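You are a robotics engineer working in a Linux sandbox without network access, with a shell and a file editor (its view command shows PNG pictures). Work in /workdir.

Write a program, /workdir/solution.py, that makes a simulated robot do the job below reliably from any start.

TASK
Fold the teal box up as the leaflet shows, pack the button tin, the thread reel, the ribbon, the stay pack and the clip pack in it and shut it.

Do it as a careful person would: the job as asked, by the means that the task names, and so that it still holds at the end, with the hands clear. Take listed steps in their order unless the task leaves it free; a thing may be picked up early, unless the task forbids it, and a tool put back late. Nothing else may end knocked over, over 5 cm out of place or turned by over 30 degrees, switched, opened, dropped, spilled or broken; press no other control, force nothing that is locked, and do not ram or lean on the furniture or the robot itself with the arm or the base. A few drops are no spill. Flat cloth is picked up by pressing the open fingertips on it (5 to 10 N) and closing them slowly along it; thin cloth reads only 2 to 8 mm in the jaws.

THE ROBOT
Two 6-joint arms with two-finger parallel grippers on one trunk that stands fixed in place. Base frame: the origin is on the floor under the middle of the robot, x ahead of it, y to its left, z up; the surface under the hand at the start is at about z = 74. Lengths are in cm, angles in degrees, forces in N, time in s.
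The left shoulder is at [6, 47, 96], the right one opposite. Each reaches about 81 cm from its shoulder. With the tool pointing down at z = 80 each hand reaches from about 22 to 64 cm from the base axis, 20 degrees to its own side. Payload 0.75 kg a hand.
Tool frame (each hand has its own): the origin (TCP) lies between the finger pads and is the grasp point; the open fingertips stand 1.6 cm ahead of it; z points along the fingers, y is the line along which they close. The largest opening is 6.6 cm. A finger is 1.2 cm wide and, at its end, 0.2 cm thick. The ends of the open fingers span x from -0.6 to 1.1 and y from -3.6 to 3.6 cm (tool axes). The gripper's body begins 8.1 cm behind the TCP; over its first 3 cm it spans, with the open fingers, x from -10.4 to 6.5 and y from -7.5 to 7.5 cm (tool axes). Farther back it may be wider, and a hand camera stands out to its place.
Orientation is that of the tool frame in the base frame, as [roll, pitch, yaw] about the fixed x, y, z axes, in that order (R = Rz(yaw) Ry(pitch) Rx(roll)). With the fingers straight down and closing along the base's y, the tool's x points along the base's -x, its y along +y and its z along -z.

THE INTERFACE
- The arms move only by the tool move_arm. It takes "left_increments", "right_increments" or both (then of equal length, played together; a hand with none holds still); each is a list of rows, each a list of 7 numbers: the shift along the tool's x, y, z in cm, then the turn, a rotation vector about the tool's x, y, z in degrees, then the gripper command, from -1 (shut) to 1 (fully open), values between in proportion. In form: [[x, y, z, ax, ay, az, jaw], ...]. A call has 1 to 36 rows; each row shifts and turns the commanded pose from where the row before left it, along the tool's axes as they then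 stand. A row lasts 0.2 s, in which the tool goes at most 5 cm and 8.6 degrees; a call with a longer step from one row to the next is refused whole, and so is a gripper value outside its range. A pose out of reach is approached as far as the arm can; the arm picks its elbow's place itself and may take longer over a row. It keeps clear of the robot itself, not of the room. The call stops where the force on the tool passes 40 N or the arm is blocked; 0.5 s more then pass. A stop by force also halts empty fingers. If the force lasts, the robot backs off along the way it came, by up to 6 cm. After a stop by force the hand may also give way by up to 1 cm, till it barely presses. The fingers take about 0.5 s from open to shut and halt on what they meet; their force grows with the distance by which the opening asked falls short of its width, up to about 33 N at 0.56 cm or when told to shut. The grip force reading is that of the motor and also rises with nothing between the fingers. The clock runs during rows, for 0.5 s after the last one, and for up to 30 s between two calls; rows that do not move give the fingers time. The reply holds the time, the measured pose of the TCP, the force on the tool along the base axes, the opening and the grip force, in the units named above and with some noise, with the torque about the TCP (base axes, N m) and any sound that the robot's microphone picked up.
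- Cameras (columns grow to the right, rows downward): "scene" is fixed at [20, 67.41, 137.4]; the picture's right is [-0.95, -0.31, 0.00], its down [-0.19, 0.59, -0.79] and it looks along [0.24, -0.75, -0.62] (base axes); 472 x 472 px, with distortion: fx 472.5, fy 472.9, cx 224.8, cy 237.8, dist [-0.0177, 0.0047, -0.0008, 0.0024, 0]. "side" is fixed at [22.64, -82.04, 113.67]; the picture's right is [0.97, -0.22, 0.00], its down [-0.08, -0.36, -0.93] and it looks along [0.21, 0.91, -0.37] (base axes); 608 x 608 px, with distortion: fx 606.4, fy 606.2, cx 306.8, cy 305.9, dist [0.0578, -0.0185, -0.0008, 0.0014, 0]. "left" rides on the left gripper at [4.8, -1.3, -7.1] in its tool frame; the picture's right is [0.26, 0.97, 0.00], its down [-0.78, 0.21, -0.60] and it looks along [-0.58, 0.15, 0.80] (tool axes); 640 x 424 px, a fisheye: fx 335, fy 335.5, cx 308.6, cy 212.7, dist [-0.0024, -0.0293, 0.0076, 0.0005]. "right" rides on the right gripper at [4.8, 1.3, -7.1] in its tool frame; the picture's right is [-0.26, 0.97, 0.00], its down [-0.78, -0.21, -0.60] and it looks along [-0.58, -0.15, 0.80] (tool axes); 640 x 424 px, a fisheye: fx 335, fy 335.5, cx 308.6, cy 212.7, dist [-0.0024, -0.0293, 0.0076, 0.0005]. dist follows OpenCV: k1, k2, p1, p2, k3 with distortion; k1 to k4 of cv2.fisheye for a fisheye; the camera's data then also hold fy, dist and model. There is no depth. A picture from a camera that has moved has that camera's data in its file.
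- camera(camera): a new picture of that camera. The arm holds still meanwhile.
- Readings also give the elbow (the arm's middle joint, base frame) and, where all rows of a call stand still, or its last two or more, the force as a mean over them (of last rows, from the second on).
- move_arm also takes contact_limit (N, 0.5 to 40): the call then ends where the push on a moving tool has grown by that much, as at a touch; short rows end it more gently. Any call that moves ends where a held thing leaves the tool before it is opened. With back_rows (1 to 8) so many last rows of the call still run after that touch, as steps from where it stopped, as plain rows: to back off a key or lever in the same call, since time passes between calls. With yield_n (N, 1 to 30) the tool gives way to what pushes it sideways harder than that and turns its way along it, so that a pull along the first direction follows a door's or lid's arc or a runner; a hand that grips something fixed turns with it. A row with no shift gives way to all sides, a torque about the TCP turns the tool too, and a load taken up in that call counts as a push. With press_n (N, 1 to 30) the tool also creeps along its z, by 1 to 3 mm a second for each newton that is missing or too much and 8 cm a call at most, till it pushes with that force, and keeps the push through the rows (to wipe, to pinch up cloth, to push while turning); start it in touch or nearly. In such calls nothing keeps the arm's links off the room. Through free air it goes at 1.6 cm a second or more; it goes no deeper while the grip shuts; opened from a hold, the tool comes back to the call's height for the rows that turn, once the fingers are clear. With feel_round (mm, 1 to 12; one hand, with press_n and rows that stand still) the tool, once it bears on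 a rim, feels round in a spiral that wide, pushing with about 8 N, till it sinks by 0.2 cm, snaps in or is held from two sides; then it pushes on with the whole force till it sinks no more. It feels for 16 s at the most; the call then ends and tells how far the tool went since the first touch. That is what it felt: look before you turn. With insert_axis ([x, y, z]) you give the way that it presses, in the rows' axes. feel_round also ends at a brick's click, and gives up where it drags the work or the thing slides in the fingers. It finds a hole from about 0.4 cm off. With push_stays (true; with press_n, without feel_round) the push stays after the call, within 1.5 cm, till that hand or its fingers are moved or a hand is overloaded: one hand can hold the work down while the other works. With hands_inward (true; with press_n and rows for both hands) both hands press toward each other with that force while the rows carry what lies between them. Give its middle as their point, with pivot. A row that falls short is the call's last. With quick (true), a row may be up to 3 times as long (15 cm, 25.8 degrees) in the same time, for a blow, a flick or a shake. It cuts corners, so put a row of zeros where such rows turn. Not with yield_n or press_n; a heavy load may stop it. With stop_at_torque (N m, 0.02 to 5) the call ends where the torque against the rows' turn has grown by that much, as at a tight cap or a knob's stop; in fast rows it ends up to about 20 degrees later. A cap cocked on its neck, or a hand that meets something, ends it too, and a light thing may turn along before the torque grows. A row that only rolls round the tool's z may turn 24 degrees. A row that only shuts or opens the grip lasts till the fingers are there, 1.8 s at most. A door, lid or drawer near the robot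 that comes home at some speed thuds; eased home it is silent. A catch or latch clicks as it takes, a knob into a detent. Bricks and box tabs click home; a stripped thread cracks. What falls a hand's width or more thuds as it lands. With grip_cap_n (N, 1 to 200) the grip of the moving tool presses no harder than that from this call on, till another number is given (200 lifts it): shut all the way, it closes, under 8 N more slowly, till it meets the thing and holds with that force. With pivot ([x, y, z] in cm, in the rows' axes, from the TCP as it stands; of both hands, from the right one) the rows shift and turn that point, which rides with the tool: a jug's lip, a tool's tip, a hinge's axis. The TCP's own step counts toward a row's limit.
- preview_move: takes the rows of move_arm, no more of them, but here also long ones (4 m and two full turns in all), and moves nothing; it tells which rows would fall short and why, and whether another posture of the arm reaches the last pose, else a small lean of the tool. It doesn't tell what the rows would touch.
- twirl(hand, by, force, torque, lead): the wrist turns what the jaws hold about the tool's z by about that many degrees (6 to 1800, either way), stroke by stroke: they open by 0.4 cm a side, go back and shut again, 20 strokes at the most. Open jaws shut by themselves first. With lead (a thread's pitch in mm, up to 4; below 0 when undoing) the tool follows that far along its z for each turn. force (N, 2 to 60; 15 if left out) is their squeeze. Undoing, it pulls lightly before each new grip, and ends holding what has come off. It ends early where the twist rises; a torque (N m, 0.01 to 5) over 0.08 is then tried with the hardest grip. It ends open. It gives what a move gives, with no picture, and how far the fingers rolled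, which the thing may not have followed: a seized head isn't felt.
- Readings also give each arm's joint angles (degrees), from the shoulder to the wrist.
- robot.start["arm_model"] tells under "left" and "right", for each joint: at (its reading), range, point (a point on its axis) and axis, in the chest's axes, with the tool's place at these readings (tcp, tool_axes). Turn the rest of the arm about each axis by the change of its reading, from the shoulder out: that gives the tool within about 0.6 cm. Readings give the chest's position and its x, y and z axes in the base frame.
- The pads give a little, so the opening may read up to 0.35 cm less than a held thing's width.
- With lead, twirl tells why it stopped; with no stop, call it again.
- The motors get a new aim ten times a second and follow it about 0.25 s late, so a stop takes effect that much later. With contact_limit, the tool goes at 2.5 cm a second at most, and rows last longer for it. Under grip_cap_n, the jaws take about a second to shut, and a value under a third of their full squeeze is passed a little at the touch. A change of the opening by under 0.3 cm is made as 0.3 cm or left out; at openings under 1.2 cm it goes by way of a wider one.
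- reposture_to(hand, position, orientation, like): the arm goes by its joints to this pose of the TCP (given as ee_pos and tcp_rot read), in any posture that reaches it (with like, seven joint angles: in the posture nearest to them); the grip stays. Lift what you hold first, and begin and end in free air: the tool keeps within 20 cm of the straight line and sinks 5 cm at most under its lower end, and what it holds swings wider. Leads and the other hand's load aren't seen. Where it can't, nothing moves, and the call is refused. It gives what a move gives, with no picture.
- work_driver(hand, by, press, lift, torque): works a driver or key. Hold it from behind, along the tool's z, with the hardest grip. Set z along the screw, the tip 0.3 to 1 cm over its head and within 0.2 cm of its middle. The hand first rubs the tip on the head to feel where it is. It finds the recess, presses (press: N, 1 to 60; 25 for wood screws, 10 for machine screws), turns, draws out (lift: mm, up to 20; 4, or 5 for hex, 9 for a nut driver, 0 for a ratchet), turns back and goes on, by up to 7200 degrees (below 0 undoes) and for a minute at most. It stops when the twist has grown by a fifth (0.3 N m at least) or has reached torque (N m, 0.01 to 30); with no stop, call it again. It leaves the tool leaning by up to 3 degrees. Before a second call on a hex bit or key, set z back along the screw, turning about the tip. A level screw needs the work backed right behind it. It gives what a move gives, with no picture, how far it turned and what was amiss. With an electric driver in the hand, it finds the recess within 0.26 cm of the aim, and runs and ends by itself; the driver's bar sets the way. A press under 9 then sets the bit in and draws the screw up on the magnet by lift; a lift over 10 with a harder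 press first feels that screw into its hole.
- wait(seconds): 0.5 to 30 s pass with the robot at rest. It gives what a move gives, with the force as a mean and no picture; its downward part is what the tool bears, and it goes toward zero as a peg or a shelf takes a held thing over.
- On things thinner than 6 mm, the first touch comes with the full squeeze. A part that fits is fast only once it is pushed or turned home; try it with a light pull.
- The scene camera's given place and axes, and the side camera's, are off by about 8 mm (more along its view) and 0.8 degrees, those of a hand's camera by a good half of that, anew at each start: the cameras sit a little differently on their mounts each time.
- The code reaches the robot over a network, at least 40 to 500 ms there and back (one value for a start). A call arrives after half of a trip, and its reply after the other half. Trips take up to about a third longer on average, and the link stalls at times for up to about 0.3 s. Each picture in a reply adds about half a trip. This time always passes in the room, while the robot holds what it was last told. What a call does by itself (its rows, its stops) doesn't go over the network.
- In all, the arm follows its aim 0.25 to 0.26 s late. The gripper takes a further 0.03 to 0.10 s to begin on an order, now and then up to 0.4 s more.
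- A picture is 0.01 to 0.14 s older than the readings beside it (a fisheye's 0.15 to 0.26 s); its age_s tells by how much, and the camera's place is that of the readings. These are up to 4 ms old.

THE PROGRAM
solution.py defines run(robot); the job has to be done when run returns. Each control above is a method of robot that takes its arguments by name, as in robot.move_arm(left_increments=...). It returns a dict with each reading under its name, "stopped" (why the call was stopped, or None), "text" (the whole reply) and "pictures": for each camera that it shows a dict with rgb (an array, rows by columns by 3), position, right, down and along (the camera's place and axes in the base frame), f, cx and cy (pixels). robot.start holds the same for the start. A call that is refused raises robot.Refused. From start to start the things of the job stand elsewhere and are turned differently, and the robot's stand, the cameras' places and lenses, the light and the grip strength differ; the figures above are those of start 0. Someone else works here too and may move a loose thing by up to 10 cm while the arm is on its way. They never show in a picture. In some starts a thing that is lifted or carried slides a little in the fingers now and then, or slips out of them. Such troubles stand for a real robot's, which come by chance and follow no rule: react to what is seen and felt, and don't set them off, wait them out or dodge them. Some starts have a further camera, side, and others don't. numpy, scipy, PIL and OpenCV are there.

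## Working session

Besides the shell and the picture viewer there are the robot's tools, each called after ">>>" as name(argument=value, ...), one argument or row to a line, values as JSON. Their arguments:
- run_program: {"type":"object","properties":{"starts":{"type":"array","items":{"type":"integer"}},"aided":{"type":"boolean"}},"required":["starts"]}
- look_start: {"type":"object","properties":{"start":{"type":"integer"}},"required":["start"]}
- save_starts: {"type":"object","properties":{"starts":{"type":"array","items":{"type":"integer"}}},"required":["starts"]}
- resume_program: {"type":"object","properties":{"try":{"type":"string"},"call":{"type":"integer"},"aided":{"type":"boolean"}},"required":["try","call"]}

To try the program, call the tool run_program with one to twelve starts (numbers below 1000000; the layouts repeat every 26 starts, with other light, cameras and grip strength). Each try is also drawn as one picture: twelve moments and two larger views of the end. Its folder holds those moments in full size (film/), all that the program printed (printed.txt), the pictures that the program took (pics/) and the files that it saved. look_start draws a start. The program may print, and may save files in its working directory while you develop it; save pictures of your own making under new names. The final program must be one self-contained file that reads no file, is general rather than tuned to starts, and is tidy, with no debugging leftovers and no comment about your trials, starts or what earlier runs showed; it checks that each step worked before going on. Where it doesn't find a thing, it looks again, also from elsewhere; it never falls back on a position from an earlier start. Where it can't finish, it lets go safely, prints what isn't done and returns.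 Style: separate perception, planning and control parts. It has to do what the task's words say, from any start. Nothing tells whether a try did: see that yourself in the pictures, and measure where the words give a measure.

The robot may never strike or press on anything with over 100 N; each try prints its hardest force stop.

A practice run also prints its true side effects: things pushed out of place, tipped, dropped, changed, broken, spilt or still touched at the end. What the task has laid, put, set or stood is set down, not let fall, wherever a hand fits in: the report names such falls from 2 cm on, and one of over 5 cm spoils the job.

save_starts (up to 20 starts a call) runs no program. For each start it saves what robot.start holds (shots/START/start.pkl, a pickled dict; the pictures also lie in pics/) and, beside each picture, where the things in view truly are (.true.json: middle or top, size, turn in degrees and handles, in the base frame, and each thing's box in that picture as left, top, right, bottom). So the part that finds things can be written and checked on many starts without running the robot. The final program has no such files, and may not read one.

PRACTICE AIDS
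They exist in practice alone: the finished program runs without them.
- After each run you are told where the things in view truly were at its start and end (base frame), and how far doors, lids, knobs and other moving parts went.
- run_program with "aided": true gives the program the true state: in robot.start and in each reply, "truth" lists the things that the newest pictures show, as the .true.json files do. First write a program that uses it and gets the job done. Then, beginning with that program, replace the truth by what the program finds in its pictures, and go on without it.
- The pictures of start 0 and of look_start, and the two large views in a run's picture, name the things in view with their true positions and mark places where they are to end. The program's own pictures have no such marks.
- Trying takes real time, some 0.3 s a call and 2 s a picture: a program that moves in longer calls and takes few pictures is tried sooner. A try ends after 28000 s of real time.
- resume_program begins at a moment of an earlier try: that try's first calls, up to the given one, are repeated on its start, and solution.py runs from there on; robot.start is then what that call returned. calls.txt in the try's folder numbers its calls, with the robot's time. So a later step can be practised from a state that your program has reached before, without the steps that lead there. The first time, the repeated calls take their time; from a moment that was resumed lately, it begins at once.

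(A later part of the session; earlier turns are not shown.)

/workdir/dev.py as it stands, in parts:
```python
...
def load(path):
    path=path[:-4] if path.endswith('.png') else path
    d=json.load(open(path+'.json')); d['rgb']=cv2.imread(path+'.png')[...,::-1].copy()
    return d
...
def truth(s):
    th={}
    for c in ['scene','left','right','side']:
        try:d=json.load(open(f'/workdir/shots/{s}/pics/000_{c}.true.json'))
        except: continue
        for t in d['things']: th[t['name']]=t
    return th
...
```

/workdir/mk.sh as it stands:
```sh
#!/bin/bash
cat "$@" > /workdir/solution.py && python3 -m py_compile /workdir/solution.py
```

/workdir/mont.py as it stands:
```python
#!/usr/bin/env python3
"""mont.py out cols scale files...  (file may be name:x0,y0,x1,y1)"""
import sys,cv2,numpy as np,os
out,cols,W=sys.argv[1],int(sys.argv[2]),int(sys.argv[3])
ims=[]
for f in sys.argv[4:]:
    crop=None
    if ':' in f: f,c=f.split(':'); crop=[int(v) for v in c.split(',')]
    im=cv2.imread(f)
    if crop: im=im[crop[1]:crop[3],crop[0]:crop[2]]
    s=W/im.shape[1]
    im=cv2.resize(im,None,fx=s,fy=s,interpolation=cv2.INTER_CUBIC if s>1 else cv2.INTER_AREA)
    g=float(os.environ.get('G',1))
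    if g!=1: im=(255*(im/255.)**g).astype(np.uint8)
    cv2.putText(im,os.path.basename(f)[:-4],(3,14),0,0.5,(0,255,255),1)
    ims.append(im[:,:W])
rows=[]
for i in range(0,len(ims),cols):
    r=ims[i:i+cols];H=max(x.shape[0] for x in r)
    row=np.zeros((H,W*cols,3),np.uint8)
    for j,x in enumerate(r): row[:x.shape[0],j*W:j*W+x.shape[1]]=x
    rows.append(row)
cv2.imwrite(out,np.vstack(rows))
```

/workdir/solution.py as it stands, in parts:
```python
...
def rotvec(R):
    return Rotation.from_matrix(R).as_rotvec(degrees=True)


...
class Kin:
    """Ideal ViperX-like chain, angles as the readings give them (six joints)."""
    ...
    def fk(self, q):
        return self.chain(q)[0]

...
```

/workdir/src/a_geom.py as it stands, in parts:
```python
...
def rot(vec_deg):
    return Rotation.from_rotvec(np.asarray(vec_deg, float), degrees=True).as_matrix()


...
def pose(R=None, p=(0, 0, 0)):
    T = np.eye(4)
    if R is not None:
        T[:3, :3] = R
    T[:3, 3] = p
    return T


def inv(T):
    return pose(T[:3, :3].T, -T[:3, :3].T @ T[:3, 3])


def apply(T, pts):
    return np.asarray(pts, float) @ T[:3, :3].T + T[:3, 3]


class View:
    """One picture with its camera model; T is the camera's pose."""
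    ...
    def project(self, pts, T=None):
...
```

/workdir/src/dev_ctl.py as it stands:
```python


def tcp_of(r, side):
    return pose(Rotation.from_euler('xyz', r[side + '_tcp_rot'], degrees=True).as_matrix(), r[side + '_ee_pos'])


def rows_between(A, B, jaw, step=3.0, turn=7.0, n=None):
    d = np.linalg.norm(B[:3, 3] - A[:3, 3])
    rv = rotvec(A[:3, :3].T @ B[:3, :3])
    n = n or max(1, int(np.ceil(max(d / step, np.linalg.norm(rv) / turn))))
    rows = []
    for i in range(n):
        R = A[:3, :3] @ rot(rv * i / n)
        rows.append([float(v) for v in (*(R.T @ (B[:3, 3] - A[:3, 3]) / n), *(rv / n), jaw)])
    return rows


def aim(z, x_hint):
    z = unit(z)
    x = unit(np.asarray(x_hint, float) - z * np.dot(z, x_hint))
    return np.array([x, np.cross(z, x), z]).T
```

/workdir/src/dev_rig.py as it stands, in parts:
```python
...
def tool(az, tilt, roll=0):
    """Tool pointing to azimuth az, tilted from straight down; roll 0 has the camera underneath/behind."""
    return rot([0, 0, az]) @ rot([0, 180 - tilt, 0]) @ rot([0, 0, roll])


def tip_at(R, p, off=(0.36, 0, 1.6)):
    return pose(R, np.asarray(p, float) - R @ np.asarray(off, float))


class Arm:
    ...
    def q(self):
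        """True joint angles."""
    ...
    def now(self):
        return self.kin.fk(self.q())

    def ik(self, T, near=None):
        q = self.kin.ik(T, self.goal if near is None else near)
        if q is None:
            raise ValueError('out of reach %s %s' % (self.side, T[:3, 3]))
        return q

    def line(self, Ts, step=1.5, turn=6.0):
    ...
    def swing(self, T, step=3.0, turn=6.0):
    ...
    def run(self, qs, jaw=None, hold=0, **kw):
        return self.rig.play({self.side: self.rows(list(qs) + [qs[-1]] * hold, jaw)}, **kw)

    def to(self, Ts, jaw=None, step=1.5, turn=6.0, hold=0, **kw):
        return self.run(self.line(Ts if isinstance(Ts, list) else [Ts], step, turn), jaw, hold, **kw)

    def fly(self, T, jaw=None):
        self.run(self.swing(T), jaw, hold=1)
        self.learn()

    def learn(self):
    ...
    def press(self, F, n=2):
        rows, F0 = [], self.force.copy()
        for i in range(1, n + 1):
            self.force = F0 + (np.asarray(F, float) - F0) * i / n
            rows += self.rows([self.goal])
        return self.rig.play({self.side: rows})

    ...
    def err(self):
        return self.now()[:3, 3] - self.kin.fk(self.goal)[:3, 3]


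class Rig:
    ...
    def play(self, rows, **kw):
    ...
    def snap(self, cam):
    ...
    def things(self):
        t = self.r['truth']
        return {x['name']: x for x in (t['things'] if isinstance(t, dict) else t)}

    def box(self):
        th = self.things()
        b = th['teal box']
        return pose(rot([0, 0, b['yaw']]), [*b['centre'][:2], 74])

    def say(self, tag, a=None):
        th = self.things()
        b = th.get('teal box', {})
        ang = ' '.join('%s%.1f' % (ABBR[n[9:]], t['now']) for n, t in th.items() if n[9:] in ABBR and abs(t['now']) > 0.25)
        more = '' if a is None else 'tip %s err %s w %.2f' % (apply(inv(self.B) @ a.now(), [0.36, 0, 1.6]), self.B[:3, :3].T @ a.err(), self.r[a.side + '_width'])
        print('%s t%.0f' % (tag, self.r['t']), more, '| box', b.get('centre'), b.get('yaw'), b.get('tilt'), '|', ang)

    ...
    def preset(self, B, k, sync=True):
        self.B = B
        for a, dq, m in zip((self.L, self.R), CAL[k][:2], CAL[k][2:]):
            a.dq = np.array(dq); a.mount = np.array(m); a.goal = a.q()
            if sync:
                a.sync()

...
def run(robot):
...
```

>>> resume_program(
  try="013_start1",
  call=39,
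  aided=true,
)

```text
start 1: the program ran to its end; ended at 197 s after 32 calls; force stops 0; side effects: trim box is still touched; picture: runs/016_start1/film.png
truly, at the start (base frame, cm): teal box middle [39.9, 4.3, 74.1], turned -2.0 degrees; button tin middle [37.5, -25.6, 75.9], turned -111.0 degrees; teal box inside top [39.9, 4.5, 74.3], turned -2.0 degrees; thread reel middle [34.4, -33.7, 76.3], turned -111.0 degrees; ribbon middle [45.5, -28.7, 75.7], turned -111.0 degrees; stay pack middle [42.6, -36.6, 75.8], turned -21.0 degrees; clip pack middle [52.6, -33.8, 75.9], turned -111.0 degrees; teal box left front ear middle [27.6, -5.4, 74.1], turned to -0.0 degrees (shut 90.0, open 0.0); teal box left side middle [28.0, 4.7, 74.1], turned to 0.0 degrees (shut 90.0, open 0.0); teal box front wall middle [39.5, -5.6, 74.1], turned to -0.0 degrees (shut 90.0, open 0.0); teal box wall top middle [39.4, -8.2, 74.1], turned to -0.0 degrees (shut 90.0, open 0.0); teal box inner wall middle [39.3, -10.7, 74.1], turned to 0.0 degrees (shut 90.0, open 0.0); teal box left back ear middle [28.3, 14.6, 74.1], turned to 0.0 degrees (shut 90.0, open 0.0); trim board middle [44.0, -32.6, 74.4], turned -111.0 degrees; teal box back wall middle [40.2, 14.2, 74.1], turned to -0.0 degrees (shut 90.0, open 0.0); teal box right front ear middle [51.4, -6.3, 74.1], turned to -0.0 degrees (shut 90.0, open 0.0)
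truly, at the end (base frame, cm): teal box middle [46.7, 4.4, 74.1], turned 0.0 degrees; button tin middle [37.5, -25.6, 75.9], turned -111.0 degrees; teal box inside top [46.7, 4.5, 74.3], turned 0.0 degrees; thread reel middle [34.4, -33.7, 76.3], turned -111.0 degrees; ribbon middle [45.5, -28.7, 75.7], turned -111.0 degrees; stay pack middle [42.6, -36.6, 75.8], turned -21.0 degrees; clip pack middle [52.6, -33.8, 75.9], turned -111.0 degrees; teal box left side middle [36.8, 4.3, 76.4], turned to 83.2 degrees (shut 90.0, open 0.0); teal box front wall middle [46.8, -5.6, 74.2], turned to 0.1 degrees (shut 90.0, open 0.0); teal box left back ear middle [36.4, 14.1, 76.3], turned to -7.7 degrees (shut 90.0, open 0.0); teal box wall top middle [46.8, -8.2, 74.2], turned to -0.0 degrees (shut 90.0, open 0.0); teal box right side middle [58.6, 4.4, 74.2], turned to 0.2 degrees (shut 90.0, open 0.0); teal box left front ear middle [36.5, -5.9, 76.3], turned to -7.7 degrees (shut 90.0, open 0.0); teal box inner wall middle [46.8, -10.7, 74.2], turned to -0.0 degrees (shut 90.0, open 0.0); teal box right front ear middle [58.7, -5.7, 74.2], turned to 0.0 degrees (shut 90.0, open 0.0); teal box back wall middle [46.7, 14.3, 74.2], turned to 0.1 degrees (shut 90.0, open 0.0)
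truly, parts that move: teal box left front ear turns from 90 (shut) to 0 (open) degrees: -0 at the start, -20.2 to -0 on the way, -7.7 at the end; teal box left side turns from 90 (shut) to 0 (open) degrees: 0 at the start, 0 to 144.1 on the way, 83.2 at the end; teal box front wall turns from 90 (shut) to 0 (open) degrees: -0 at the start, -0 to 0.1 on the way, 0.1 at the end; teal box wall top turns from 90 (shut) to 0 (open) degrees: -0 at the start, -0 to -0 on the way, -0 at the end; teal box inner wall turns from 90 (shut) to 0 (open) degrees: 0 at the start, 0 to 0 on the way, -0 at the end; teal box left back ear turns from 90 (shut) to 0 (open) degrees: 0 at the start, -20.1 to 0 on the way, -7.7 at the end; teal box back wall turns from 90 (shut) to 0 (open) degrees: -0 at the start, -0 to 0.1 on the way, 0.1 at the end; teal box right front ear turns from 90 (shut) to 0 (open) degrees: -0 at the start, -0 to -0 on the way, 0 at the end
pressed t86 tip [ 1.9  -1.8   0.75] err [-0.1   0.2   0.05] w 6.60 | box [41.8, 3.7, 74.1] -1.0 0 | LS31.4
dragged t89 tip [ 6.51 -0.75  0.71] err [-1.46  1.24  0.01] w 6.57 | box [46.0, 4.8, 74.1] 0.0 0 | LS31.4
start 31.8
90 0 max 73.7 kept 39.5 39.4 [-1.28 -0.65 -0.28] [46.1, 4.8, 74.1] 0.0
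90 10 max 74.5 kept 39.5 39.5 [-1.11 -0.55 -0.27] [46.1, 4.7, 74.1] 0.0
120 0 max 101.4 kept 52.3 52.2 [-1.23 -0.79 -0.21] [46.1, 4.7, 74.1] 0.0
150 0 max 134.1 kept 70.0 69.9 [-0.89 -0.82  0.06] [46.1, 4.7, 74.1] 0.0
150 10 max 135.8 kept 80.9 80.9 [-0.62 -0.52  0.16] [46.2, 4.7, 74.1] 0.0
172 0 max 144.1 kept 83.3 83.2 [-0.29 -0.7   1.16] [46.7, 4.4, 74.1] 0.0
```

```bash
cd /workdir
cat > src/dev_fold.py <<'E'


def jaw_of(w):
    return float(np.clip(w / 3.3 - 1, -1, 1)) if w > 1.2 else -1.0


class Crease:
    """A hinge line on the table seen end-on: u runs inward, z up."""

    def __init__(self, B, point, inward, length, side):
        u = np.array([*inward, 0.0])
        self.T = B @ pose(np.array([u, np.cross([0, 0, 1], u), [0, 0, 1]]).T, [*point, 0])
        self.length, self.side = length, side

    def hand(self, u, z, tilt, w, finger=1, slant=0):
        """Tool pose with the inner (1) or outer (-1) fingertip at (u, z), pointing outward by tilt."""
        s = self.side
        R = rot([0, tilt, 0]) @ rot([slant, 0, 0]) @ np.array([[0, s, 0], [s, 0, 0], [0, 0, -1.0]])
        return self.T @ tip_at(R, [u, 0, z], (0.36, finger * s * w / 2, 1.6))

    def tips(self, T, w):
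        return apply(inv(self.T) @ T, [[0.36, k * self.side * w / 2, 1.6] for k in (1, -1)])[:, [0, 2]]

    def point(self, angle, r, d=0.15):
        c, s = np.cos(np.radians(angle)), np.sin(np.radians(angle))
        return np.array([-r * c - d * s, 0.15 + r * s - d * c])

    def width(self, a, tilt, angle):
        """Opening at which the outer finger touches the panel, the inner tip being pinned at a."""
        t = np.radians(tilt)
        out, up = np.array([-np.cos(t), np.sin(t)]), np.array([np.sin(t), np.cos(t)])
        pts = np.array([self.point(angle, r) for r in np.linspace(0, self.length, 91)]) - [a, 0.3 + 0.2 * np.sin(t)]
        h = pts @ up
        ok = h >= min(0, h.max())
        return (pts @ out - 0.092 * h)[ok].max(), h[-1]


def stroke_plan(cr, a, start, top, max_tilt):
    """(tilt, opening, angle) along a stroke: the edge rides on the pad, then slides up it."""
    h0 = cr.width(a, -2, start)[1]
    out = []
    for angle in np.linspace(start, top, int((top - start) / 4) + 2)[1:]:
        e = cr.point(angle, cr.length) - [a, 0.3]
        tilt = np.degrees(np.arctan2(e[1], -e[0]) - np.arcsin(np.clip(h0 / np.linalg.norm(e), -1, 1)))
        if tilt > max_tilt:
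            if angle - max_tilt < 58:
                break
            tilt = max_tilt
        out.append((tilt, cr.width(a, tilt, angle)[0], angle))
    return out


def pin(arm, cr, a, force=14):
    arm.to(cr.hand(a, 0.9, -2, 6.6), 1, step=1.0)
    arm.learn()
    arm.to(cr.hand(a, 0.3, -2, 6.6), step=0.3)
    arm.press([0, 0, -force])


def stroke(g, arm, cr, a, start, top, max_tilt, name):
    width = lambda: g.r[arm.side + '_width']
    ang = lambda: g.things().get('teal box ' + name, {}).get('now')
    z = lambda t: 0.3 + 0.2 * np.sin(np.radians(max(t, 0)))
    def go(path, **kw):
        qs, jaws = [], []
        for T, w in path:
            qs.append(arm.ik(T, qs[-1] if qs else None)); jaws.append(jaw_of(w))
        return arm.run(qs, jaws, **kw)
    w0 = cr.width(a, -2, start)[0]
    go([(cr.hand(a, 0.3, -2, max(w, w0)), w) for w in np.linspace(6.6, w0 - 0.9, 5)[1:]], grip_cap_n=10)
    w1, f1, a1 = width(), g.r[arm.side + '_gripper_force'], ang()
    plan = stroke_plan(cr, a, start, top, max_tilt)
    d = w1 - w0
    go([(cr.hand(a, z(t), t, w + d * (1 - i / len(plan))), max(1.3, w + d * (1 - i / len(plan)) - 0.35)) for i, (t, w, _) in enumerate(plan)])
    t, w, an = plan[-1]
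    print('  stroke', name, 'w0 %.2f/%.2f f%.0f' % (w0, w1, f1), a1, '-> tilt %.0f w %.2f/%.2f f%.0f ang %.0f/%s' % (t, w, width(), g.r[arm.side + '_gripper_force'], an, ang()), cr.tips(arm.now(), width())[0], end=' ')
    n = max(6, int(t / 5), int((6.6 - w) / 0.5))
    go([(cr.hand(a, z(tt), tt, ww), ww) for tt, ww in zip(np.interp(np.arange(1, n + 1), [0, 2, n], [t, t, -2]), np.interp(np.arange(1, n + 1), [0, n], [w + 0.3, 6.6]))])
    th = g.things()['teal box']
    print('kept', ang(), th['centre'][:2], th['yaw'])
    return ang()


def unpin(arm, cr, a, z=1.2):
    arm.force = np.zeros(3)
    arm.to(cr.hand(a, z, -2, 6.6), step=0.5)
E
cat > mke.sh <<'E'
#!/bin/bash
cd /workdir; ./mk.sh src/a_geom.py src/dev_ctl.py src/dev_kin.py src/dev_flat.py src/dev_rig.py src/dev_fold.py "$@"
E
cat > exp/e9.py <<'E'

def work(g):
    L, R = g.L, g.R
    B = pose(rot([0, 0, -2.07]), [39.86, 4.31, 74])
    g.preset(B, 1)
    for name, pt, u, ln, side, aa, top in (('left side', (-9.65, 4), (1, 0), 4.51, 1, (1.5, 3.0), 144), ('right side', (9.65, 6), (-1, 0), 4.51, -1, (1.5, 3.0), 144)):
        cr = Crease(g.box(), pt, u, ln, side)
        L.fly(cr.hand(aa[0], 7, -2, 6.6), 1)
        pin(L, cr, aa[0])
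        k = stroke(g, L, cr, aa[0], 0, 36, 45, name)
        k = stroke(g, L, cr, aa[0], k, 90, 45, name)
        unpin(L, cr, aa[0])
        cr = Crease(g.box(), pt, u, ln, side)
        a = 6.6 - 0.5 - ln * np.cos(np.radians(k))
        pin(L, cr, a)
        k = stroke(g, L, cr, a, k, top, 35, name)
        unpin(L, cr, a, 7)
        g.snap('left')
E
./mke.sh exp/e9.py; python3 - <<'E'
exec(open('/workdir/solution.py').read())
np.set_printoptions(precision=2,suppress=True)
cr=Crease(np.eye(4),(0,0),(1,0),4.51,1)
print(cr.hand(1,0.3,10,6), np.linalg.det(cr.hand(1,0.3,10,6)))
for a,s,t,m in ((1.5,0,36,45),(1.5,17,90,45),(2.7,41,144,35)):
    print(cr.width(a,-2,s)); print(np.array(stroke_plan(cr,a,s,t,m))[::3].T)
E
```

```text
[[ 0.    0.98 -0.17 -1.68]
 [ 1.    0.    0.   -0.36]
 [ 0.   -0.17 -0.98  2.4 ]
 [ 0.    0.    0.    1.  ]] 1.0000000000000002
(np.float64(6.024209921972032), np.float64(-0.08309562554928539))
[[ 0.63  8.76 16.96 25.26]
 [ 6.02  5.97  5.87  5.73]
 [ 3.6  14.4  25.2  36.  ]]
(np.float64(5.703498690186874), np.float64(1.2359008586371787))
[[ 0.78  9.33 17.92 26.61 35.45 44.52]
 [ 5.67  5.55  5.37  5.15  4.89  4.59]
 [20.84 32.37 43.89 55.42 66.95 78.47]]
(np.float64(5.83565023119348), np.float64(2.9174052130572936))
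[[  0.13   6.55  12.69  18.5   23.84  28.49  31.94  32.75  19.59]
 [  5.74   5.39   4.97   4.47   3.9    3.24   2.49   2.12   1.99]
 [ 44.96  56.85  68.73  80.62  92.5  104.38 116.27 128.15 140.04]]
```

```bash
cd /workdir && python3 - <<'E'
s=open('src/dev_fold.py').read()
s=s.replace("""        if tilt > max_tilt:
""","""        if out:
            tilt = max(tilt, out[-1][0] + 1.2)
        if tilt > max_tilt:
""")
open('src/dev_fold.py','w').write(s)
E
./mke.sh exp/e9.py
```

```text
(no output)
```

>>> run_program(
  starts=[1],
  aided=true,
)

```text
start 1: the program ran to its end; ended at 109 s after 40 calls; force stops 0; side effects: none; picture: runs/017_start1/film.png
truly, at the start (base frame, cm): teal box middle [39.9, 4.3, 74.1], turned -2.0 degrees; button tin middle [37.5, -25.6, 75.9], turned -111.0 degrees; teal box inside top [39.9, 4.5, 74.3], turned -2.0 degrees; thread reel middle [34.4, -33.7, 76.3], turned -111.0 degrees; ribbon middle [45.5, -28.7, 75.7], turned -111.0 degrees; stay pack middle [42.6, -36.6, 75.8], turned -21.0 degrees; clip pack middle [52.6, -33.8, 75.9], turned -111.0 degrees; teal box left front ear middle [27.6, -5.4, 74.1], turned to -0.0 degrees (shut 90.0, open 0.0); teal box left side middle [28.0, 4.7, 74.1], turned to 0.0 degrees (shut 90.0, open 0.0); teal box front wall middle [39.5, -5.6, 74.1], turned to -0.0 degrees (shut 90.0, open 0.0); teal box wall top middle [39.4, -8.2, 74.1], turned to -0.0 degrees (shut 90.0, open 0.0); teal box inner wall middle [39.3, -10.7, 74.1], turned to 0.0 degrees (shut 90.0, open 0.0); teal box left back ear middle [28.3, 14.6, 74.1], turned to 0.0 degrees (shut 90.0, open 0.0); trim board middle [44.0, -32.6, 74.4], turned -111.0 degrees; teal box back wall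 middle [40.2, 14.2, 74.1], turned to -0.0 degrees (shut 90.0, open 0.0); teal box right front ear middle [51.4, -6.3, 74.1], turned to -0.0 degrees (shut 90.0, open 0.0)
truly, at the end (base frame, cm): teal box middle [39.1, 4.2, 74.2], turned 0.0 degrees; button tin middle [37.5, -25.6, 75.9], turned -111.0 degrees; teal box inside top [39.1, 4.4, 74.3], turned 0.0 degrees; thread reel middle [34.4, -33.7, 76.3], turned -111.0 degrees; ribbon middle [45.5, -28.7, 75.7], turned -111.0 degrees; stay pack middle [42.6, -36.6, 75.8], turned -21.0 degrees; clip pack middle [52.6, -33.8, 75.9], turned -111.0 degrees; teal box right back ear middle [51.1, 14.1, 74.2], turned to 0.1 degrees (shut 90.0, open 0.0); teal box right side middle [51.1, 4.2, 74.2], turned to 1.7 degrees (shut 90.0, open 0.0); teal box back wall middle [39.2, 14.2, 74.2], turned to 0.0 degrees (shut 90.0, open 0.0); teal box right lid wing middle [50.1, 23.8, 74.2], turned to 0.0 degrees (shut 90.0, open 0.0); teal box right front ear middle [51.0, -6.0, 74.2], turned to 0.1 degrees (shut 90.0, open 0.0); teal box lid middle [39.2, 23.6, 74.2], turned to -0.0 degrees (shut 90.0, open 0.0); teal box front wall middle [39.1, -5.7, 74.2], turned to 0.0 degrees (shut 90.0, open 0.0); teal box wall top middle [39.1, -8.3, 74.2], turned to -0.0 degrees (shut 90.0, open 0.0); teal box left back ear middle [28.8, 14.1, 76.3], turned to -0.5 degrees (shut 90.0, open 0.0)
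truly, parts that move: teal box left front ear turns from 90 (shut) to 0 (open) degrees: -0 at the start, -5.4 to -0 on the way, -0.5 at the end; teal box left side turns from 90 (shut) to 0 (open) degrees: 0 at the start, 0 to 137.3 on the way, 72.5 at the end; teal box front wall turns from 90 (shut) to 0 (open) degrees: -0 at the start, -0 to 0.1 on the way, 0 at the end; teal box wall top turns from 90 (shut) to 0 (open) degrees: -0 at the start, -0 to -0 on the way, -0 at the end; teal box inner wall turns from 90 (shut) to 0 (open) degrees: 0 at the start, 0 to 0 on the way, -0 at the end; teal box left back ear turns from 90 (shut) to 0 (open) degrees: 0 at the start, -5.3 to 0 on the way, -0.5 at the end; teal box back wall turns from 90 (shut) to 0 (open) degrees: -0 at the start, -0 to -0 on the way, 0 at the end; teal box right front ear turns from 90 (shut) to 0 (open) degrees: -0 at the start, -0 to 0.1 on the way, 0.1 at the end
  stroke left side w0 6.02/6.01 f8 0.4 -> tilt 25 w 5.73/5.71 f7 ang 36/36.3 [1.5  0.33] kept 13.7 [39.9, 4.3] -2.0
  stroke left side w0 5.80/5.68 f10 13.6 -> tilt 44 w 4.76/4.52 f5 ang 75/73.8 [1.15 0.43] kept 36.0 [40.0, 4.2] -2.0
  stroke left side w0 5.86/5.12 f4 49.0 -> tilt 35 w 1.44/1.55 f6 ang 144/137.3 [2.34 0.41] kept 72.9 [40.3, 4.1] -2.0
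  stroke right side w0 6.02/5.45 f8 0.8 -> tilt 25 w 5.73/5.45 f0 ang 36/0.2 [1.59 0.36] kept 0.2 [39.5, 4.3] -1.0
  stroke right side w0 6.02/5.25 f5 0.9 -> tilt 43 w 5.30/4.79 f0 ang 59/0.5 [1.45 0.43] kept 0.5 [39.4, 4.3] -1.0
  stroke right side w0 6.11/6.04 f8 1.1 -> tilt 34 w 5.59/5.12 f0 ang 48/1.7 [1.71 0.4 ] kept 1.7 [39.1, 4.3] 0.0
```

```bash
cd /workdir && cat > t_log.py <<'E'
import sys,pickle
exec(open('/workdir/solution.py').read())
np.set_printoptions(precision=2,suppress=True,linewidth=200)
LOG=pickle.load(open(f'runs/{sys.argv[1]}/log.pkl','rb'))
t0,t1=float(sys.argv[2]),float(sys.argv[3])
for e in LOG:
    if e[0]=='move' and t0<=e[7]<=t1:
        k=Kin(e[1]);T=k.fk(e[3]);G=k.fk(e[2])
        print(e[1][0],'%.0f'%e[7],apply(T,[.36,0,1.6]),'err',apply(T,[.36,0,1.6])-apply(G,[.36,0,1.6]),'rot',rotvec(T[:3,:3]@G[:3,:3].T),'dq',e[3]-e[2],'q2 %.0f'%e[3][2])
E
python3 t_log.py 017_start1 5 90;  ./mont.py v/a.png 2 700 runs/017_start1/pics/0{20,40}_left.png
```

```text
l 6 [28.48  8.84 80.67] err [-0.12  0.14 -0.22] rot [ 0.37  0.03 -0.2 ] dq [ 0.12  0.15  0.24 -0.19 -0.05  0.03] q2 96
l 8 [28.66  8.77 74.8 ] err [0.06 0.07 0.01] rot [0.07 0.11 0.01] dq [-0.15 -0.01 -0.03  0.09  0.14 -0.2 ] q2 97
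l 9 [28.66  8.74 74.21] err [0.07 0.04 0.02] rot [0.02 0.09 0.14] dq [-0.13 -0.   -0.06  0.1   0.12 -0.07] q2 97
l 10 [28.68  8.75 74.16] err [ 0.08  0.06 -0.03] rot [ 0.18 -0.28  0.2 ] dq [ 0.03  0.05 -0.   -0.48 -0.01  0.56] q2 97
l 22 [28.9   8.75 74.17] err [ 0.01  0.06 -0.02] rot [ 0.07 -0.14  0.01] dq [ 0.02 -0.04  0.15 -0.23 -0.12  0.19] q2 97
l 25 [29.3   8.72 75.52] err [-0.    0.05 -0.09] rot [ 0.54 -0.77 -0.26] dq [ 0.36 -0.09  0.13 -0.87 -0.3   0.57] q2 78
l 27 [28.52  8.75 74.16] err [-0.08  0.05 -0.02] rot [ 0.23  0.21 -0.09] dq [ 0.03  0.07 -0.08  0.11  0.31 -0.15] q2 97
l 34 [28.85  8.79 74.18] err [-0.15  0.11 -0.02] rot [ 0.31 -0.04 -0.36] dq [ 0.19 -0.08  0.22 -0.25  0.11  0.  ] q2 97
l 38 [29.93  8.68 76.01] err [-0.27  0.04 -0.1 ] rot [ 0.2  -0.24 -1.16] dq [ 0.5  -0.01  0.11 -0.63  0.1  -0.45] q2 58
l 41 [28.41  8.62 74.19] err [-0.19 -0.08  0.  ] rot [-0.25  0.28 -0.09] dq [ 0.09 -0.09  0.17  0.51 -0.17 -0.35] q2 97
l 42 [28.37  8.82 74.9 ] err [-0.22  0.12 -0.19] rot [0.3  0.13 0.1 ] dq [ 0.19  0.12  0.25 -0.06 -0.03  0.33] q2 97
l 43 [29.69  8.65 74.86] err [0.04 0.09 0.08] rot [ 0.04  0.03 -0.42] dq [-0.1  -0.16  0.12  0.02  0.07 -0.54] q2 95
l 44 [29.76  8.54 74.18] err [ 0.11 -0.03 -0.01] rot [-0.06  0.01 -0.02] dq [-0.12  0.1  -0.18  0.05  0.03 -0.18] q2 95
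l 45 [29.79  8.52 74.16] err [ 0.14 -0.04 -0.03] rot [ 0.   -0.25  0.02] dq [-0.02  0.13 -0.17 -0.3  -0.07  0.2 ] q2 95
l 47 [30.43  8.53 74.16] err [ 0.41 -0.02 -0.04] rot [ 0.06 -0.39 -0.16] dq [-0.26  0.29 -0.48 -0.48  0.03 -0.1 ] q2 94
l 54 [32.19  8.43 74.85] err [-0.17 -0.04  0.03] rot [ 0.31 -0.22 -0.35] dq [ 0.34 -0.13  0.11 -0.34  0.01  0.19] q2 60
l 56 [29.93  8.44 74.16] err [ 0.28 -0.12 -0.02] rot [-0.51 -0.11 -0.17] dq [-0.3   0.11 -0.17  0.22 -0.45 -0.61] q2 95
l 60 [29.69  8.45 80.96] err [ 0.04 -0.11  0.07] rot [-0.05 -0.26  0.1 ] dq [ 0.12  0.01 -0.17 -0.25 -0.    0.36] q2 94
l 63 [51.8  10.19 80.99] err [0.05 0.29 0.11] rot [-0.16 -0.03  0.39] dq [-0.3  -1.29  2.36  0.11 -1.19  0.07] q2 29
l 65 [51.55 10.14 74.23] err [-0.2   0.24 -0.56] rot [0.5  0.79 0.07] dq [-0.1   0.79 -0.49  0.1   0.63 -0.04] q2 30
l 67 [51.77 10.   74.18] err [ 0.02  0.1  -0.  ] rot [0.01 0.29 0.05] dq [-0.15  0.2  -0.39  0.18  0.43 -0.12] q2 30
l 68 [51.79 10.01 74.22] err [0.03 0.12 0.03] rot [-0.5  -0.19 -0.03] dq [-0.21 -1.18  2.32  0.27 -1.58 -0.33] q2 33
l 72 [51.55 10.11 74.23] err [0.09 0.2  0.04] rot [-0.1  -0.07  0.17] dq [-0.22 -0.52  0.97  0.04 -0.57 -0.07] q2 34
l 74 [50.85 10.31 75.5 ] err [-0.16  0.39 -0.1 ] rot [-0.1   0.73  0.86] dq [-0.29 -0.28  0.53  0.74  0.23  0.09] q2 75
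l 76 [51.62 10.13 74.21] err [-0.13  0.23  0.02] rot [ 0.04 -0.1  -0.65] dq [-0.06 -1.37  2.72 -0.11 -1.39 -0.71] q2 33
l 78 [51.31 10.05 74.22] err [-0.15  0.14  0.03] rot [ 0.14  0.11 -0.09] dq [ 0.   -0.69  1.36 -0.04 -0.49 -0.09] q2 35
l 82 [50.29 10.26 76.04] err [-0.08  0.31 -0.19] rot [-0.86  0.93  1.09] dq [-0.37 -0.2   0.32  1.34 -0.41  0.09] q2 88
l 84 [51.67 10.12 74.19] err [-0.08  0.22  0.01] rot [ 0.02  0.02 -0.51] dq [-0.11 -1.    2.02 -0.02 -0.97 -0.64] q2 33
l 85 [51.97  9.85 75.22] err [ 0.22 -0.05  0.14] rot [-0.2  -0.23 -0.05] dq [-0.1   0.38 -1.04  0.    0.35 -0.14] q2 30
l 86 [50.99 10.1  74.6 ] err [ 0.13  0.   -0.18] rot [-0.18 -0.03  0.11] dq [-0.13  0.37 -0.38  0.12 -0.12 -0.05] q2 38
l 88 [50.79 10.21 74.18] err [-0.07  0.1  -0.  ] rot [0.01 0.2  0.09] dq [-0.08 -0.23  0.47  0.13 -0.08 -0.02] q2 39
l 89 [50.81 10.21 74.17] err [-0.05  0.1  -0.01] rot [-0.07  0.29  0.12] dq [-0.14 -0.12  0.28  0.25  0.02 -0.08] q2 39[ WARN:0@0.007] global loadsave.cpp:275 findDecoder imread_('runs/017_start1/pics/020_left.png'): can't open/read file: check file path/integrity
Traceback (most recent call last):
  File "/workdir/./mont.py", line 11, in <module>
    s=W/im.shape[1]
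        ^^^^^^^^
AttributeError: 'NoneType' object has no attribute 'shape'
```

View /workdir/v/a.png

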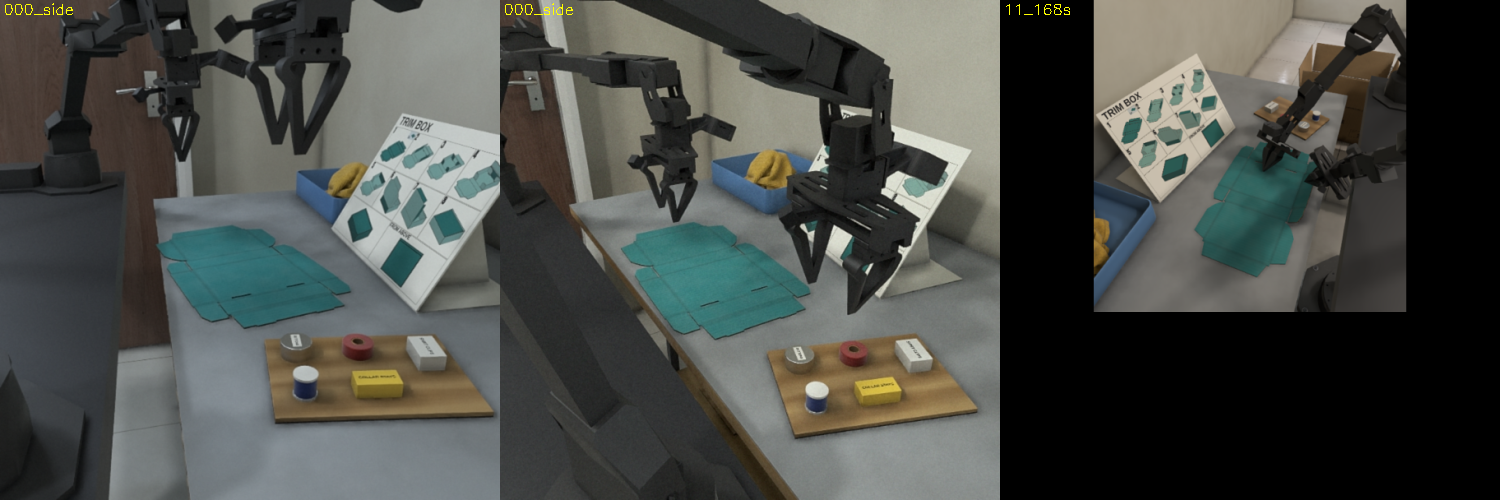

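```bash
cd /workdir && cat > t_top.py <<'E'
from dev import *
ims=[]
for s in range(26):
    X,Y=np.meshgrid(np.arange(80,14,-0.4),np.arange(62,-50,-0.4),indexing='ij')
    P=np.stack([X,Y,np.full_like(X,74)],-1)
    out=np.zeros(X.shape+(3,),np.uint8)
    for c in ('side','scene'):
        try:v=View(load(f'shots/{s}/pics/000_{c}'))
        except: continue
        px=v.project(P).astype(np.float32)
        im=cv2.remap(v.rgb,px[...,0],px[...,1],1)
        m=(im.max(-1)>45)|(out.max(-1)==0)
        out[m]=im[m]
    out=out[...,::-1].copy()
    f=lambda x,y:(int((62-y)/.4),int((80-x)/.4))
    cv2.rectangle(out,f(39.5+14.2,42),f(39.5-14.2,-15.4),(0,255,255),1)
    for x in (20,60): cv2.line(out,f(x,62),f(x,-50),(0,0,255),1)
    cv2.putText(out,str(s),(2,12),0,.5,(0,255,0))
    ims.append(out)
ims+= [ims[0]*0]*4
cv2.imwrite('v/a.png',np.vstack([np.hstack(ims[i:i+6]) for i in range(0,30,6)]))
E
python3 t_top.py
```

```text
(no output)
```

View /workdir/v/a.png

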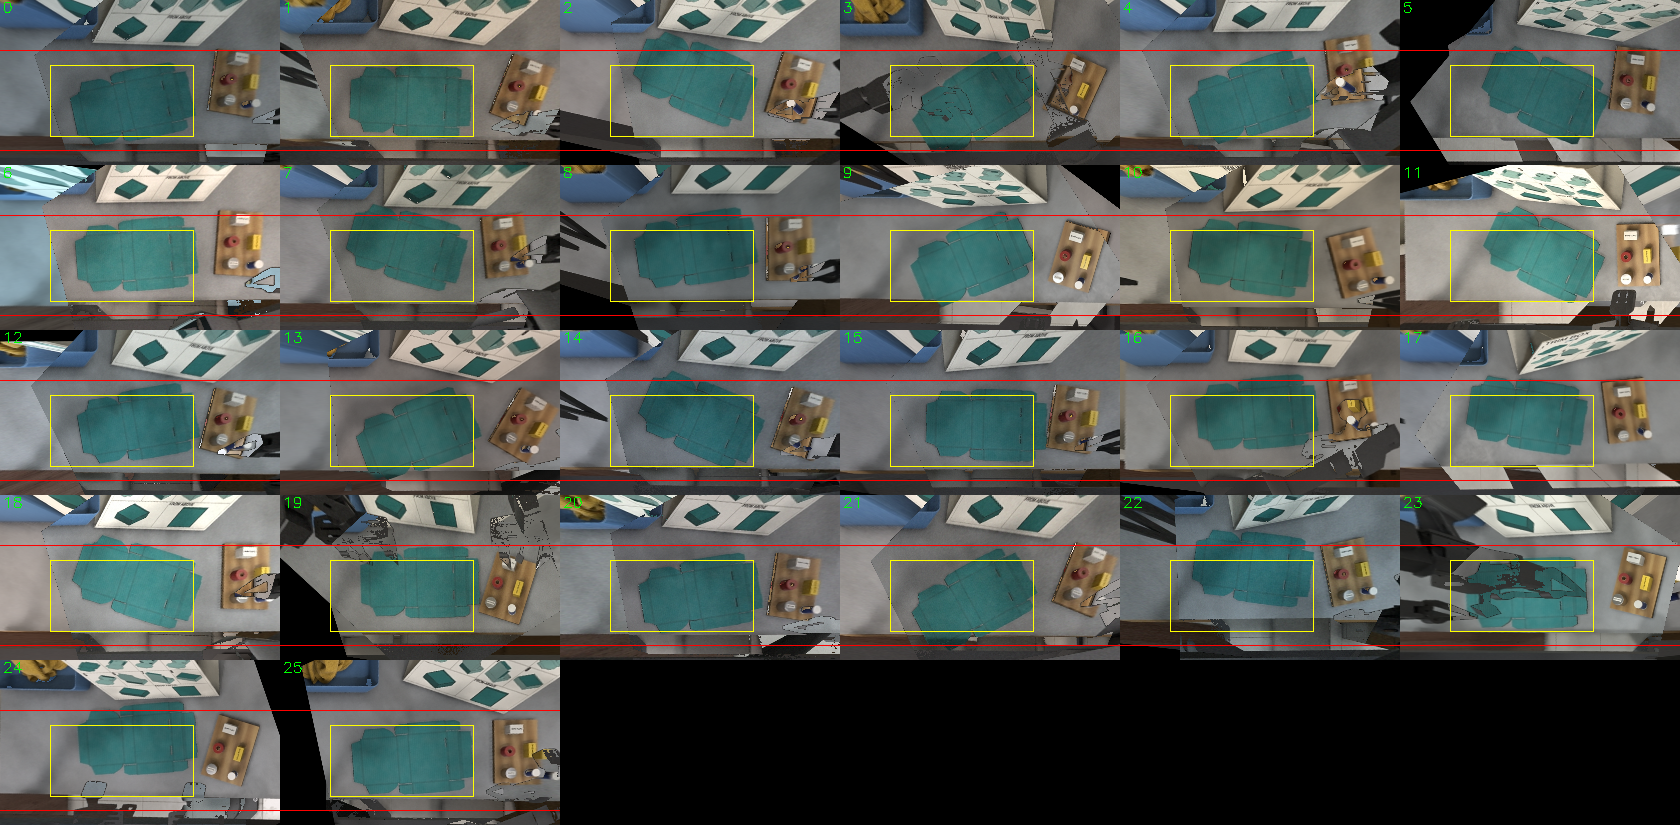

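```bash
cd /workdir && cat > t_top.py <<'E'
from dev import *
ims=[]
for s in (22,24,10,17,4,19):
  for c in ('scene','left'):
    X,Y=np.meshgrid(np.arange(70,14,-0.25),np.arange(55,-45,-0.25),indexing='ij')
    P=np.stack([X,Y,np.full_like(X,74)],-1)
    v=View(load(f'shots/{s}/pics/000_{c}'))
    px=v.project(P).astype(np.float32)
    out=cv2.remap(v.rgb,px[...,0],px[...,1],1)[...,::-1].copy()
    f=lambda x,y:(int((55-y)/.25),int((70-x)/.25))
    for x in (20,25,30,35,60): cv2.line(out,f(x,55),f(x,40),(0,0,255),1);cv2.line(out,f(x,-5),f(x,-12),(0,0,255),1)
    cv2.putText(out,str(s),(2,12),0,.5,(0,255,0))
    ims.append(out)
cv2.imwrite('v/a.png',np.vstack([np.hstack(ims[i:i+4]) for i in range(0,12,4)]))
E
python3 t_top.py
```

```text
(no output)
```

View /workdir/v/a.png

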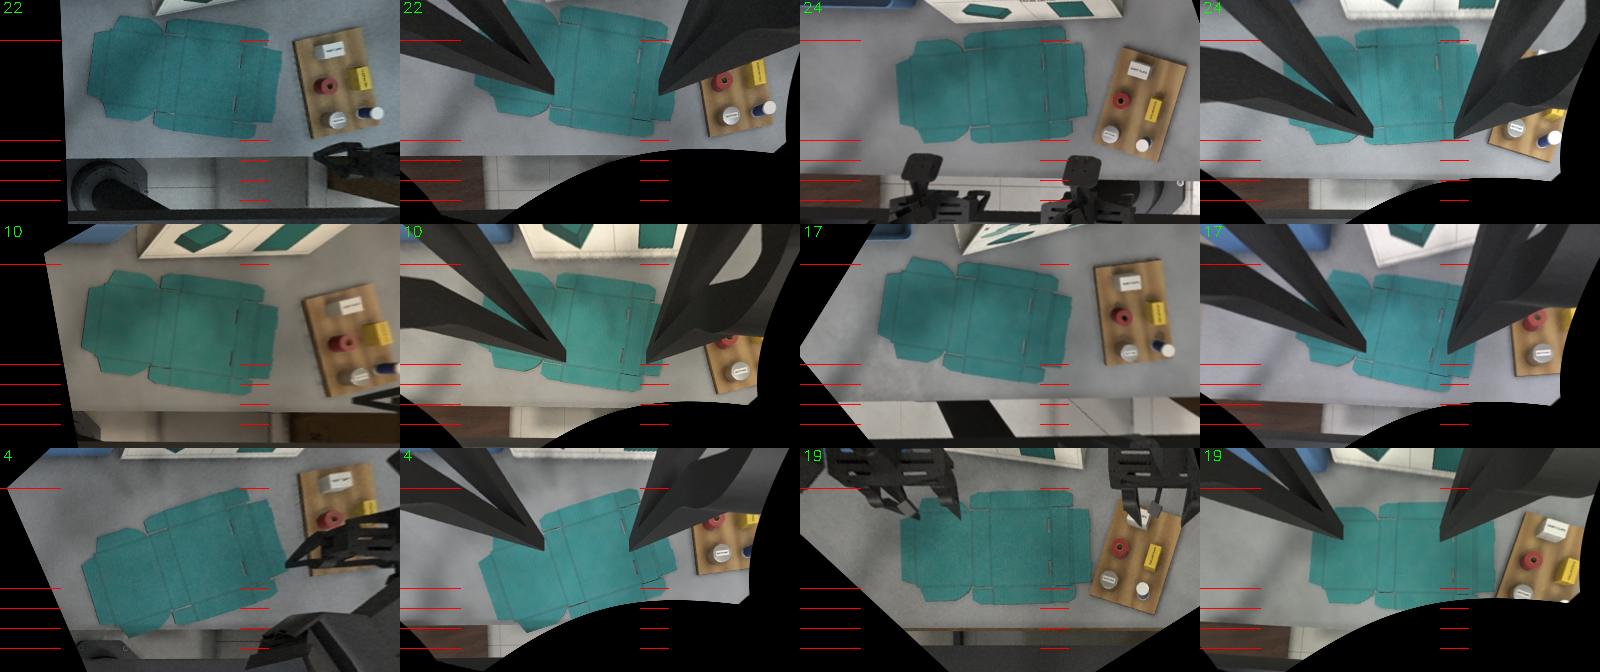

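```bash
cd /workdir && cat >> src/dev_fold.py <<'E'


def together(g, paths, jaws={}, **kw):
    n = max(len(p) for p in paths.values())
    return g.play({a.side: a.rows(list(p) + [p[-1] if len(p) else a.goal] * (n - len(p)), jaws.get(a)) for a, p in paths.items()}, **kw)


def yaw_of(T):
    return np.degrees(np.arctan2(T[1, 0], T[0, 0]))


def drag(g, B, goal, force=5):
    grips = {g.L: (tool(-75, 25, 0), (0, 18)), g.R: (tool(60, 42, 0), (0, -10))}
    def at(a, T, z):
        R, p = grips[a]
        return tip_at(R, apply(T, [*p, 0.3 + z]), (0.85, 0, 1.6))
    together(g, {a: a.swing(at(a, B, 8)) for a in grips}, {a: -1 for a in grips})
    for z in (0.8, 0):
        together(g, {a: a.line([at(a, B, z)], step=1.2 if z else 0.4) for a in grips})
        if z:
            for a in grips: a.learn()
    n = int(max(np.linalg.norm(at(a, B, 0)[:3, 3] - at(a, goal, 0)[:3, 3]) for a in grips) / 0.8) + 2
    Ts = [pose(rot([0, 0, yaw_of(B) + (yaw_of(goal) - yaw_of(B)) * k]), B[:3, 3] + (goal[:3, 3] - B[:3, 3]) * k) for k in np.linspace(0, 1, n + 1)]
    rows = {}
    for a in grips:
        a.force = np.array([0, 0, -force], float)
        rows[a.side] = a.rows([a.goal] * 2)
        for T0, T1 in zip(Ts, Ts[1:]):
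            d = at(a, T1, 0)[:3, 3] - at(a, T0, 0)[:3, 3]
            a.force = force * (0.5 * d / (np.linalg.norm(d) + 0.02) - [0, 0, 1])
            rows[a.side] += a.rows([a.ik(at(a, T1, 0))])
    g.play(rows)
    print('drag err', [a.err() for a in grips])
    for a in grips:
        a.force = np.zeros(3)
        a.goal = a.q()
    together(g, {a: a.line([pose(None, (0, 0, z)) @ a.now() for z in (0.5, 8)]) for a in grips})
E
cat > exp/e9.py <<'E'

def work(g):
    L, R = g.L, g.R
    B = pose(rot([0, 0, -2.07]), [39.86, 4.31, 74])
    g.preset(B, 1)
    L.fly(pose(tool(-50, 25, 0), [36, 16, 92]))
    drag(g, B, pose(None, [43, 16, 74])); g.say('dragged')
    R.fly(pose(tool(50, 25, 0), [34, -15, 90]))
    for name, pt, u, ln, side in (('left side', (-9.65, 4), (1, 0), 4.51, 1), ('right side', (9.65, 6), (-1, 0), 4.51, -1)):
        cr = Crease(g.box(), pt, u, ln, side)
        L.fly(cr.hand(1.5, 5, 2, 6.6), 1)
        L.to(cr.hand(1.5, 0.9, 2, 6.6), 1, step=1.0)
        L.learn()
        L.to(cr.hand(1.5, 0.3, 2, 6.6), step=0.3)
        L.press([0, 0, -14])
        for t in (2, 0, -1, -2, -3, -4, -6, -4, -3, -2, -1, 0):
            L.to(cr.hand(1.5, 0.3, t, 6.6), turn=1)
            z = cr.tips(L.now(), 6.6)[:, 1]
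            print('%d:%.1f %s' % (t, np.degrees((z[1] - z[0]) / 6.6), z), end=' ')
            if t == 0: g.snap('left')
        print()
        unpin(L, cr, 1.5, 5)
    g.say('end')
E
./mke.sh exp/e9.py
```

```text
(no output)
```

>>> run_program(
  starts=[1],
  aided=true,
)

```text
start 1: the program ran to its end; ended at 68 s after 47 calls; force stops 0; side effects: none; picture: runs/018_start1/film.png
truly, at the start (base frame, cm): teal box middle [39.9, 4.3, 74.1], turned -2.0 degrees; button tin middle [37.5, -25.6, 75.9], turned -111.0 degrees; teal box inside top [39.9, 4.5, 74.3], turned -2.0 degrees; thread reel middle [34.4, -33.7, 76.3], turned -111.0 degrees; ribbon middle [45.5, -28.7, 75.7], turned -111.0 degrees; stay pack middle [42.6, -36.6, 75.8], turned -21.0 degrees; clip pack middle [52.6, -33.8, 75.9], turned -111.0 degrees; teal box left front ear middle [27.6, -5.4, 74.1], turned to -0.0 degrees (shut 90.0, open 0.0); teal box left side middle [28.0, 4.7, 74.1], turned to 0.0 degrees (shut 90.0, open 0.0); teal box front wall middle [39.5, -5.6, 74.1], turned to -0.0 degrees (shut 90.0, open 0.0); teal box wall top middle [39.4, -8.2, 74.1], turned to -0.0 degrees (shut 90.0, open 0.0); teal box inner wall middle [39.3, -10.7, 74.1], turned to 0.0 degrees (shut 90.0, open 0.0); teal box left back ear middle [28.3, 14.6, 74.1], turned to 0.0 degrees (shut 90.0, open 0.0); trim board middle [44.0, -32.6, 74.4], turned -111.0 degrees; teal box back wall middle [40.2, 14.2, 74.1], turned to -0.0 degrees (shut 90.0, open 0.0); teal box right front ear middle [51.4, -6.3, 74.1], turned to -0.0 degrees (shut 90.0, open 0.0)
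truly, at the end (base frame, cm): teal box middle [43.1, 15.2, 74.1], turned -1.0 degrees; button tin middle [37.5, -25.6, 75.9], turned -111.0 degrees; teal box inside top [43.1, 15.4, 74.3], turned -1.0 degrees; thread reel middle [34.4, -33.7, 76.3], turned -111.0 degrees; ribbon middle [45.5, -28.7, 75.7], turned -111.0 degrees; stay pack middle [42.6, -36.6, 75.8], turned -21.0 degrees; clip pack middle [52.6, -33.8, 75.9], turned -111.0 degrees; teal box right back ear middle [55.1, 24.9, 74.2], turned to 0.0 degrees (shut 90.0, open 0.0); teal box right side middle [55.0, 15.1, 74.2], turned to 0.0 degrees (shut 90.0, open 0.0); teal box back wall middle [43.2, 25.1, 74.1], turned to 0.0 degrees (shut 90.0, open 0.0); teal box right lid wing middle [54.2, 34.7, 74.2], turned to 0.0 degrees (shut 90.0, open 0.0); teal box right front ear middle [54.9, 4.9, 74.2], turned to 0.0 degrees (shut 90.0, open 0.0); teal box lid middle [43.3, 34.5, 74.2], turned to 0.0 degrees (shut 90.0, open 0.0); teal box front wall middle [43.0, 5.3, 74.2], turned to 0.0 degrees (shut 90.0, open 0.0); teal box wall top middle [43.0, 2.7, 74.2], turned to 0.1 degrees (shut 90.0, open 0.0); teal box inner wall middle [42.9, 0.1, 74.2], turned to 0.0 degrees (shut 90.0, open 0.0)
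truly, parts that move: teal box left front ear turns from 90 (shut) to 0 (open) degrees: -0 at the start, -0 to -0 on the way, 0 at the end; teal box left side turns from 90 (shut) to 0 (open) degrees: 0 at the start, 0 to 0 on the way, 0 at the end; teal box front wall turns from 90 (shut) to 0 (open) degrees: -0 at the start, -0 to -0 on the way, 0 at the end; teal box wall top turns from 90 (shut) to 0 (open) degrees: -0 at the start, -0 to 0.1 on the way, 0.1 at the end; teal box inner wall turns from 90 (shut) to 0 (open) degrees: 0 at the start, 0 to 0 on the way, 0 at the end; teal box left back ear turns from 90 (shut) to 0 (open) degrees: 0 at the start, 0 to 0 on the way, 0 at the end; teal box back wall turns from 90 (shut) to 0 (open) degrees: -0 at the start, -0 to -0 on the way, 0 at the end; teal box right front ear turns from 90 (shut) to 0 (open) degrees: -0 at the start, -0 to -0 on the way, 0 at the end
drag err [array([0.23, 0.69, 0.06]), array([ 0.03, -0.21,  0.12])]
dragged t20  | box [43.0, 15.2, 74.2] -1.0 0 | 
2:1.8 [0.3  0.51] 0:0.0 [0.31 0.31] -1:-1.2 [0.3  0.17] -2:-1.9 [0.29 0.07] -3:-2.9 [ 0.33 -0.  ] -4:-3.7 [0.43 0.  ] -6:-5.9 [0.69 0.01] -4:-3.8 [ 0.43 -0.01] -3:-2.8 [0.33 0.01] -2:-2.1 [0.3  0.05] -1:-1.0 [0.29 0.17] 0:-0.0 [0.31 0.31] 
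2:1.8 [0.33 0.55] 0:-0.2 [0.31 0.29] -1:-1.3 [0.32 0.17] -2:-2.4 [0.33 0.06] -3:-2.7 [0.34 0.03] -4:-3.7 [0.48 0.04] -6:-5.6 [0.68 0.03] -4:-3.9 [0.51 0.06] -3:-3.0 [0.4  0.06] -2:-2.0 [0.34 0.11] -1:-1.1 [0.35 0.22] 0:-0.2 [0.34 0.32] 
end t68  | box [43.1, 15.2, 74.1] -1.0 0 |
```

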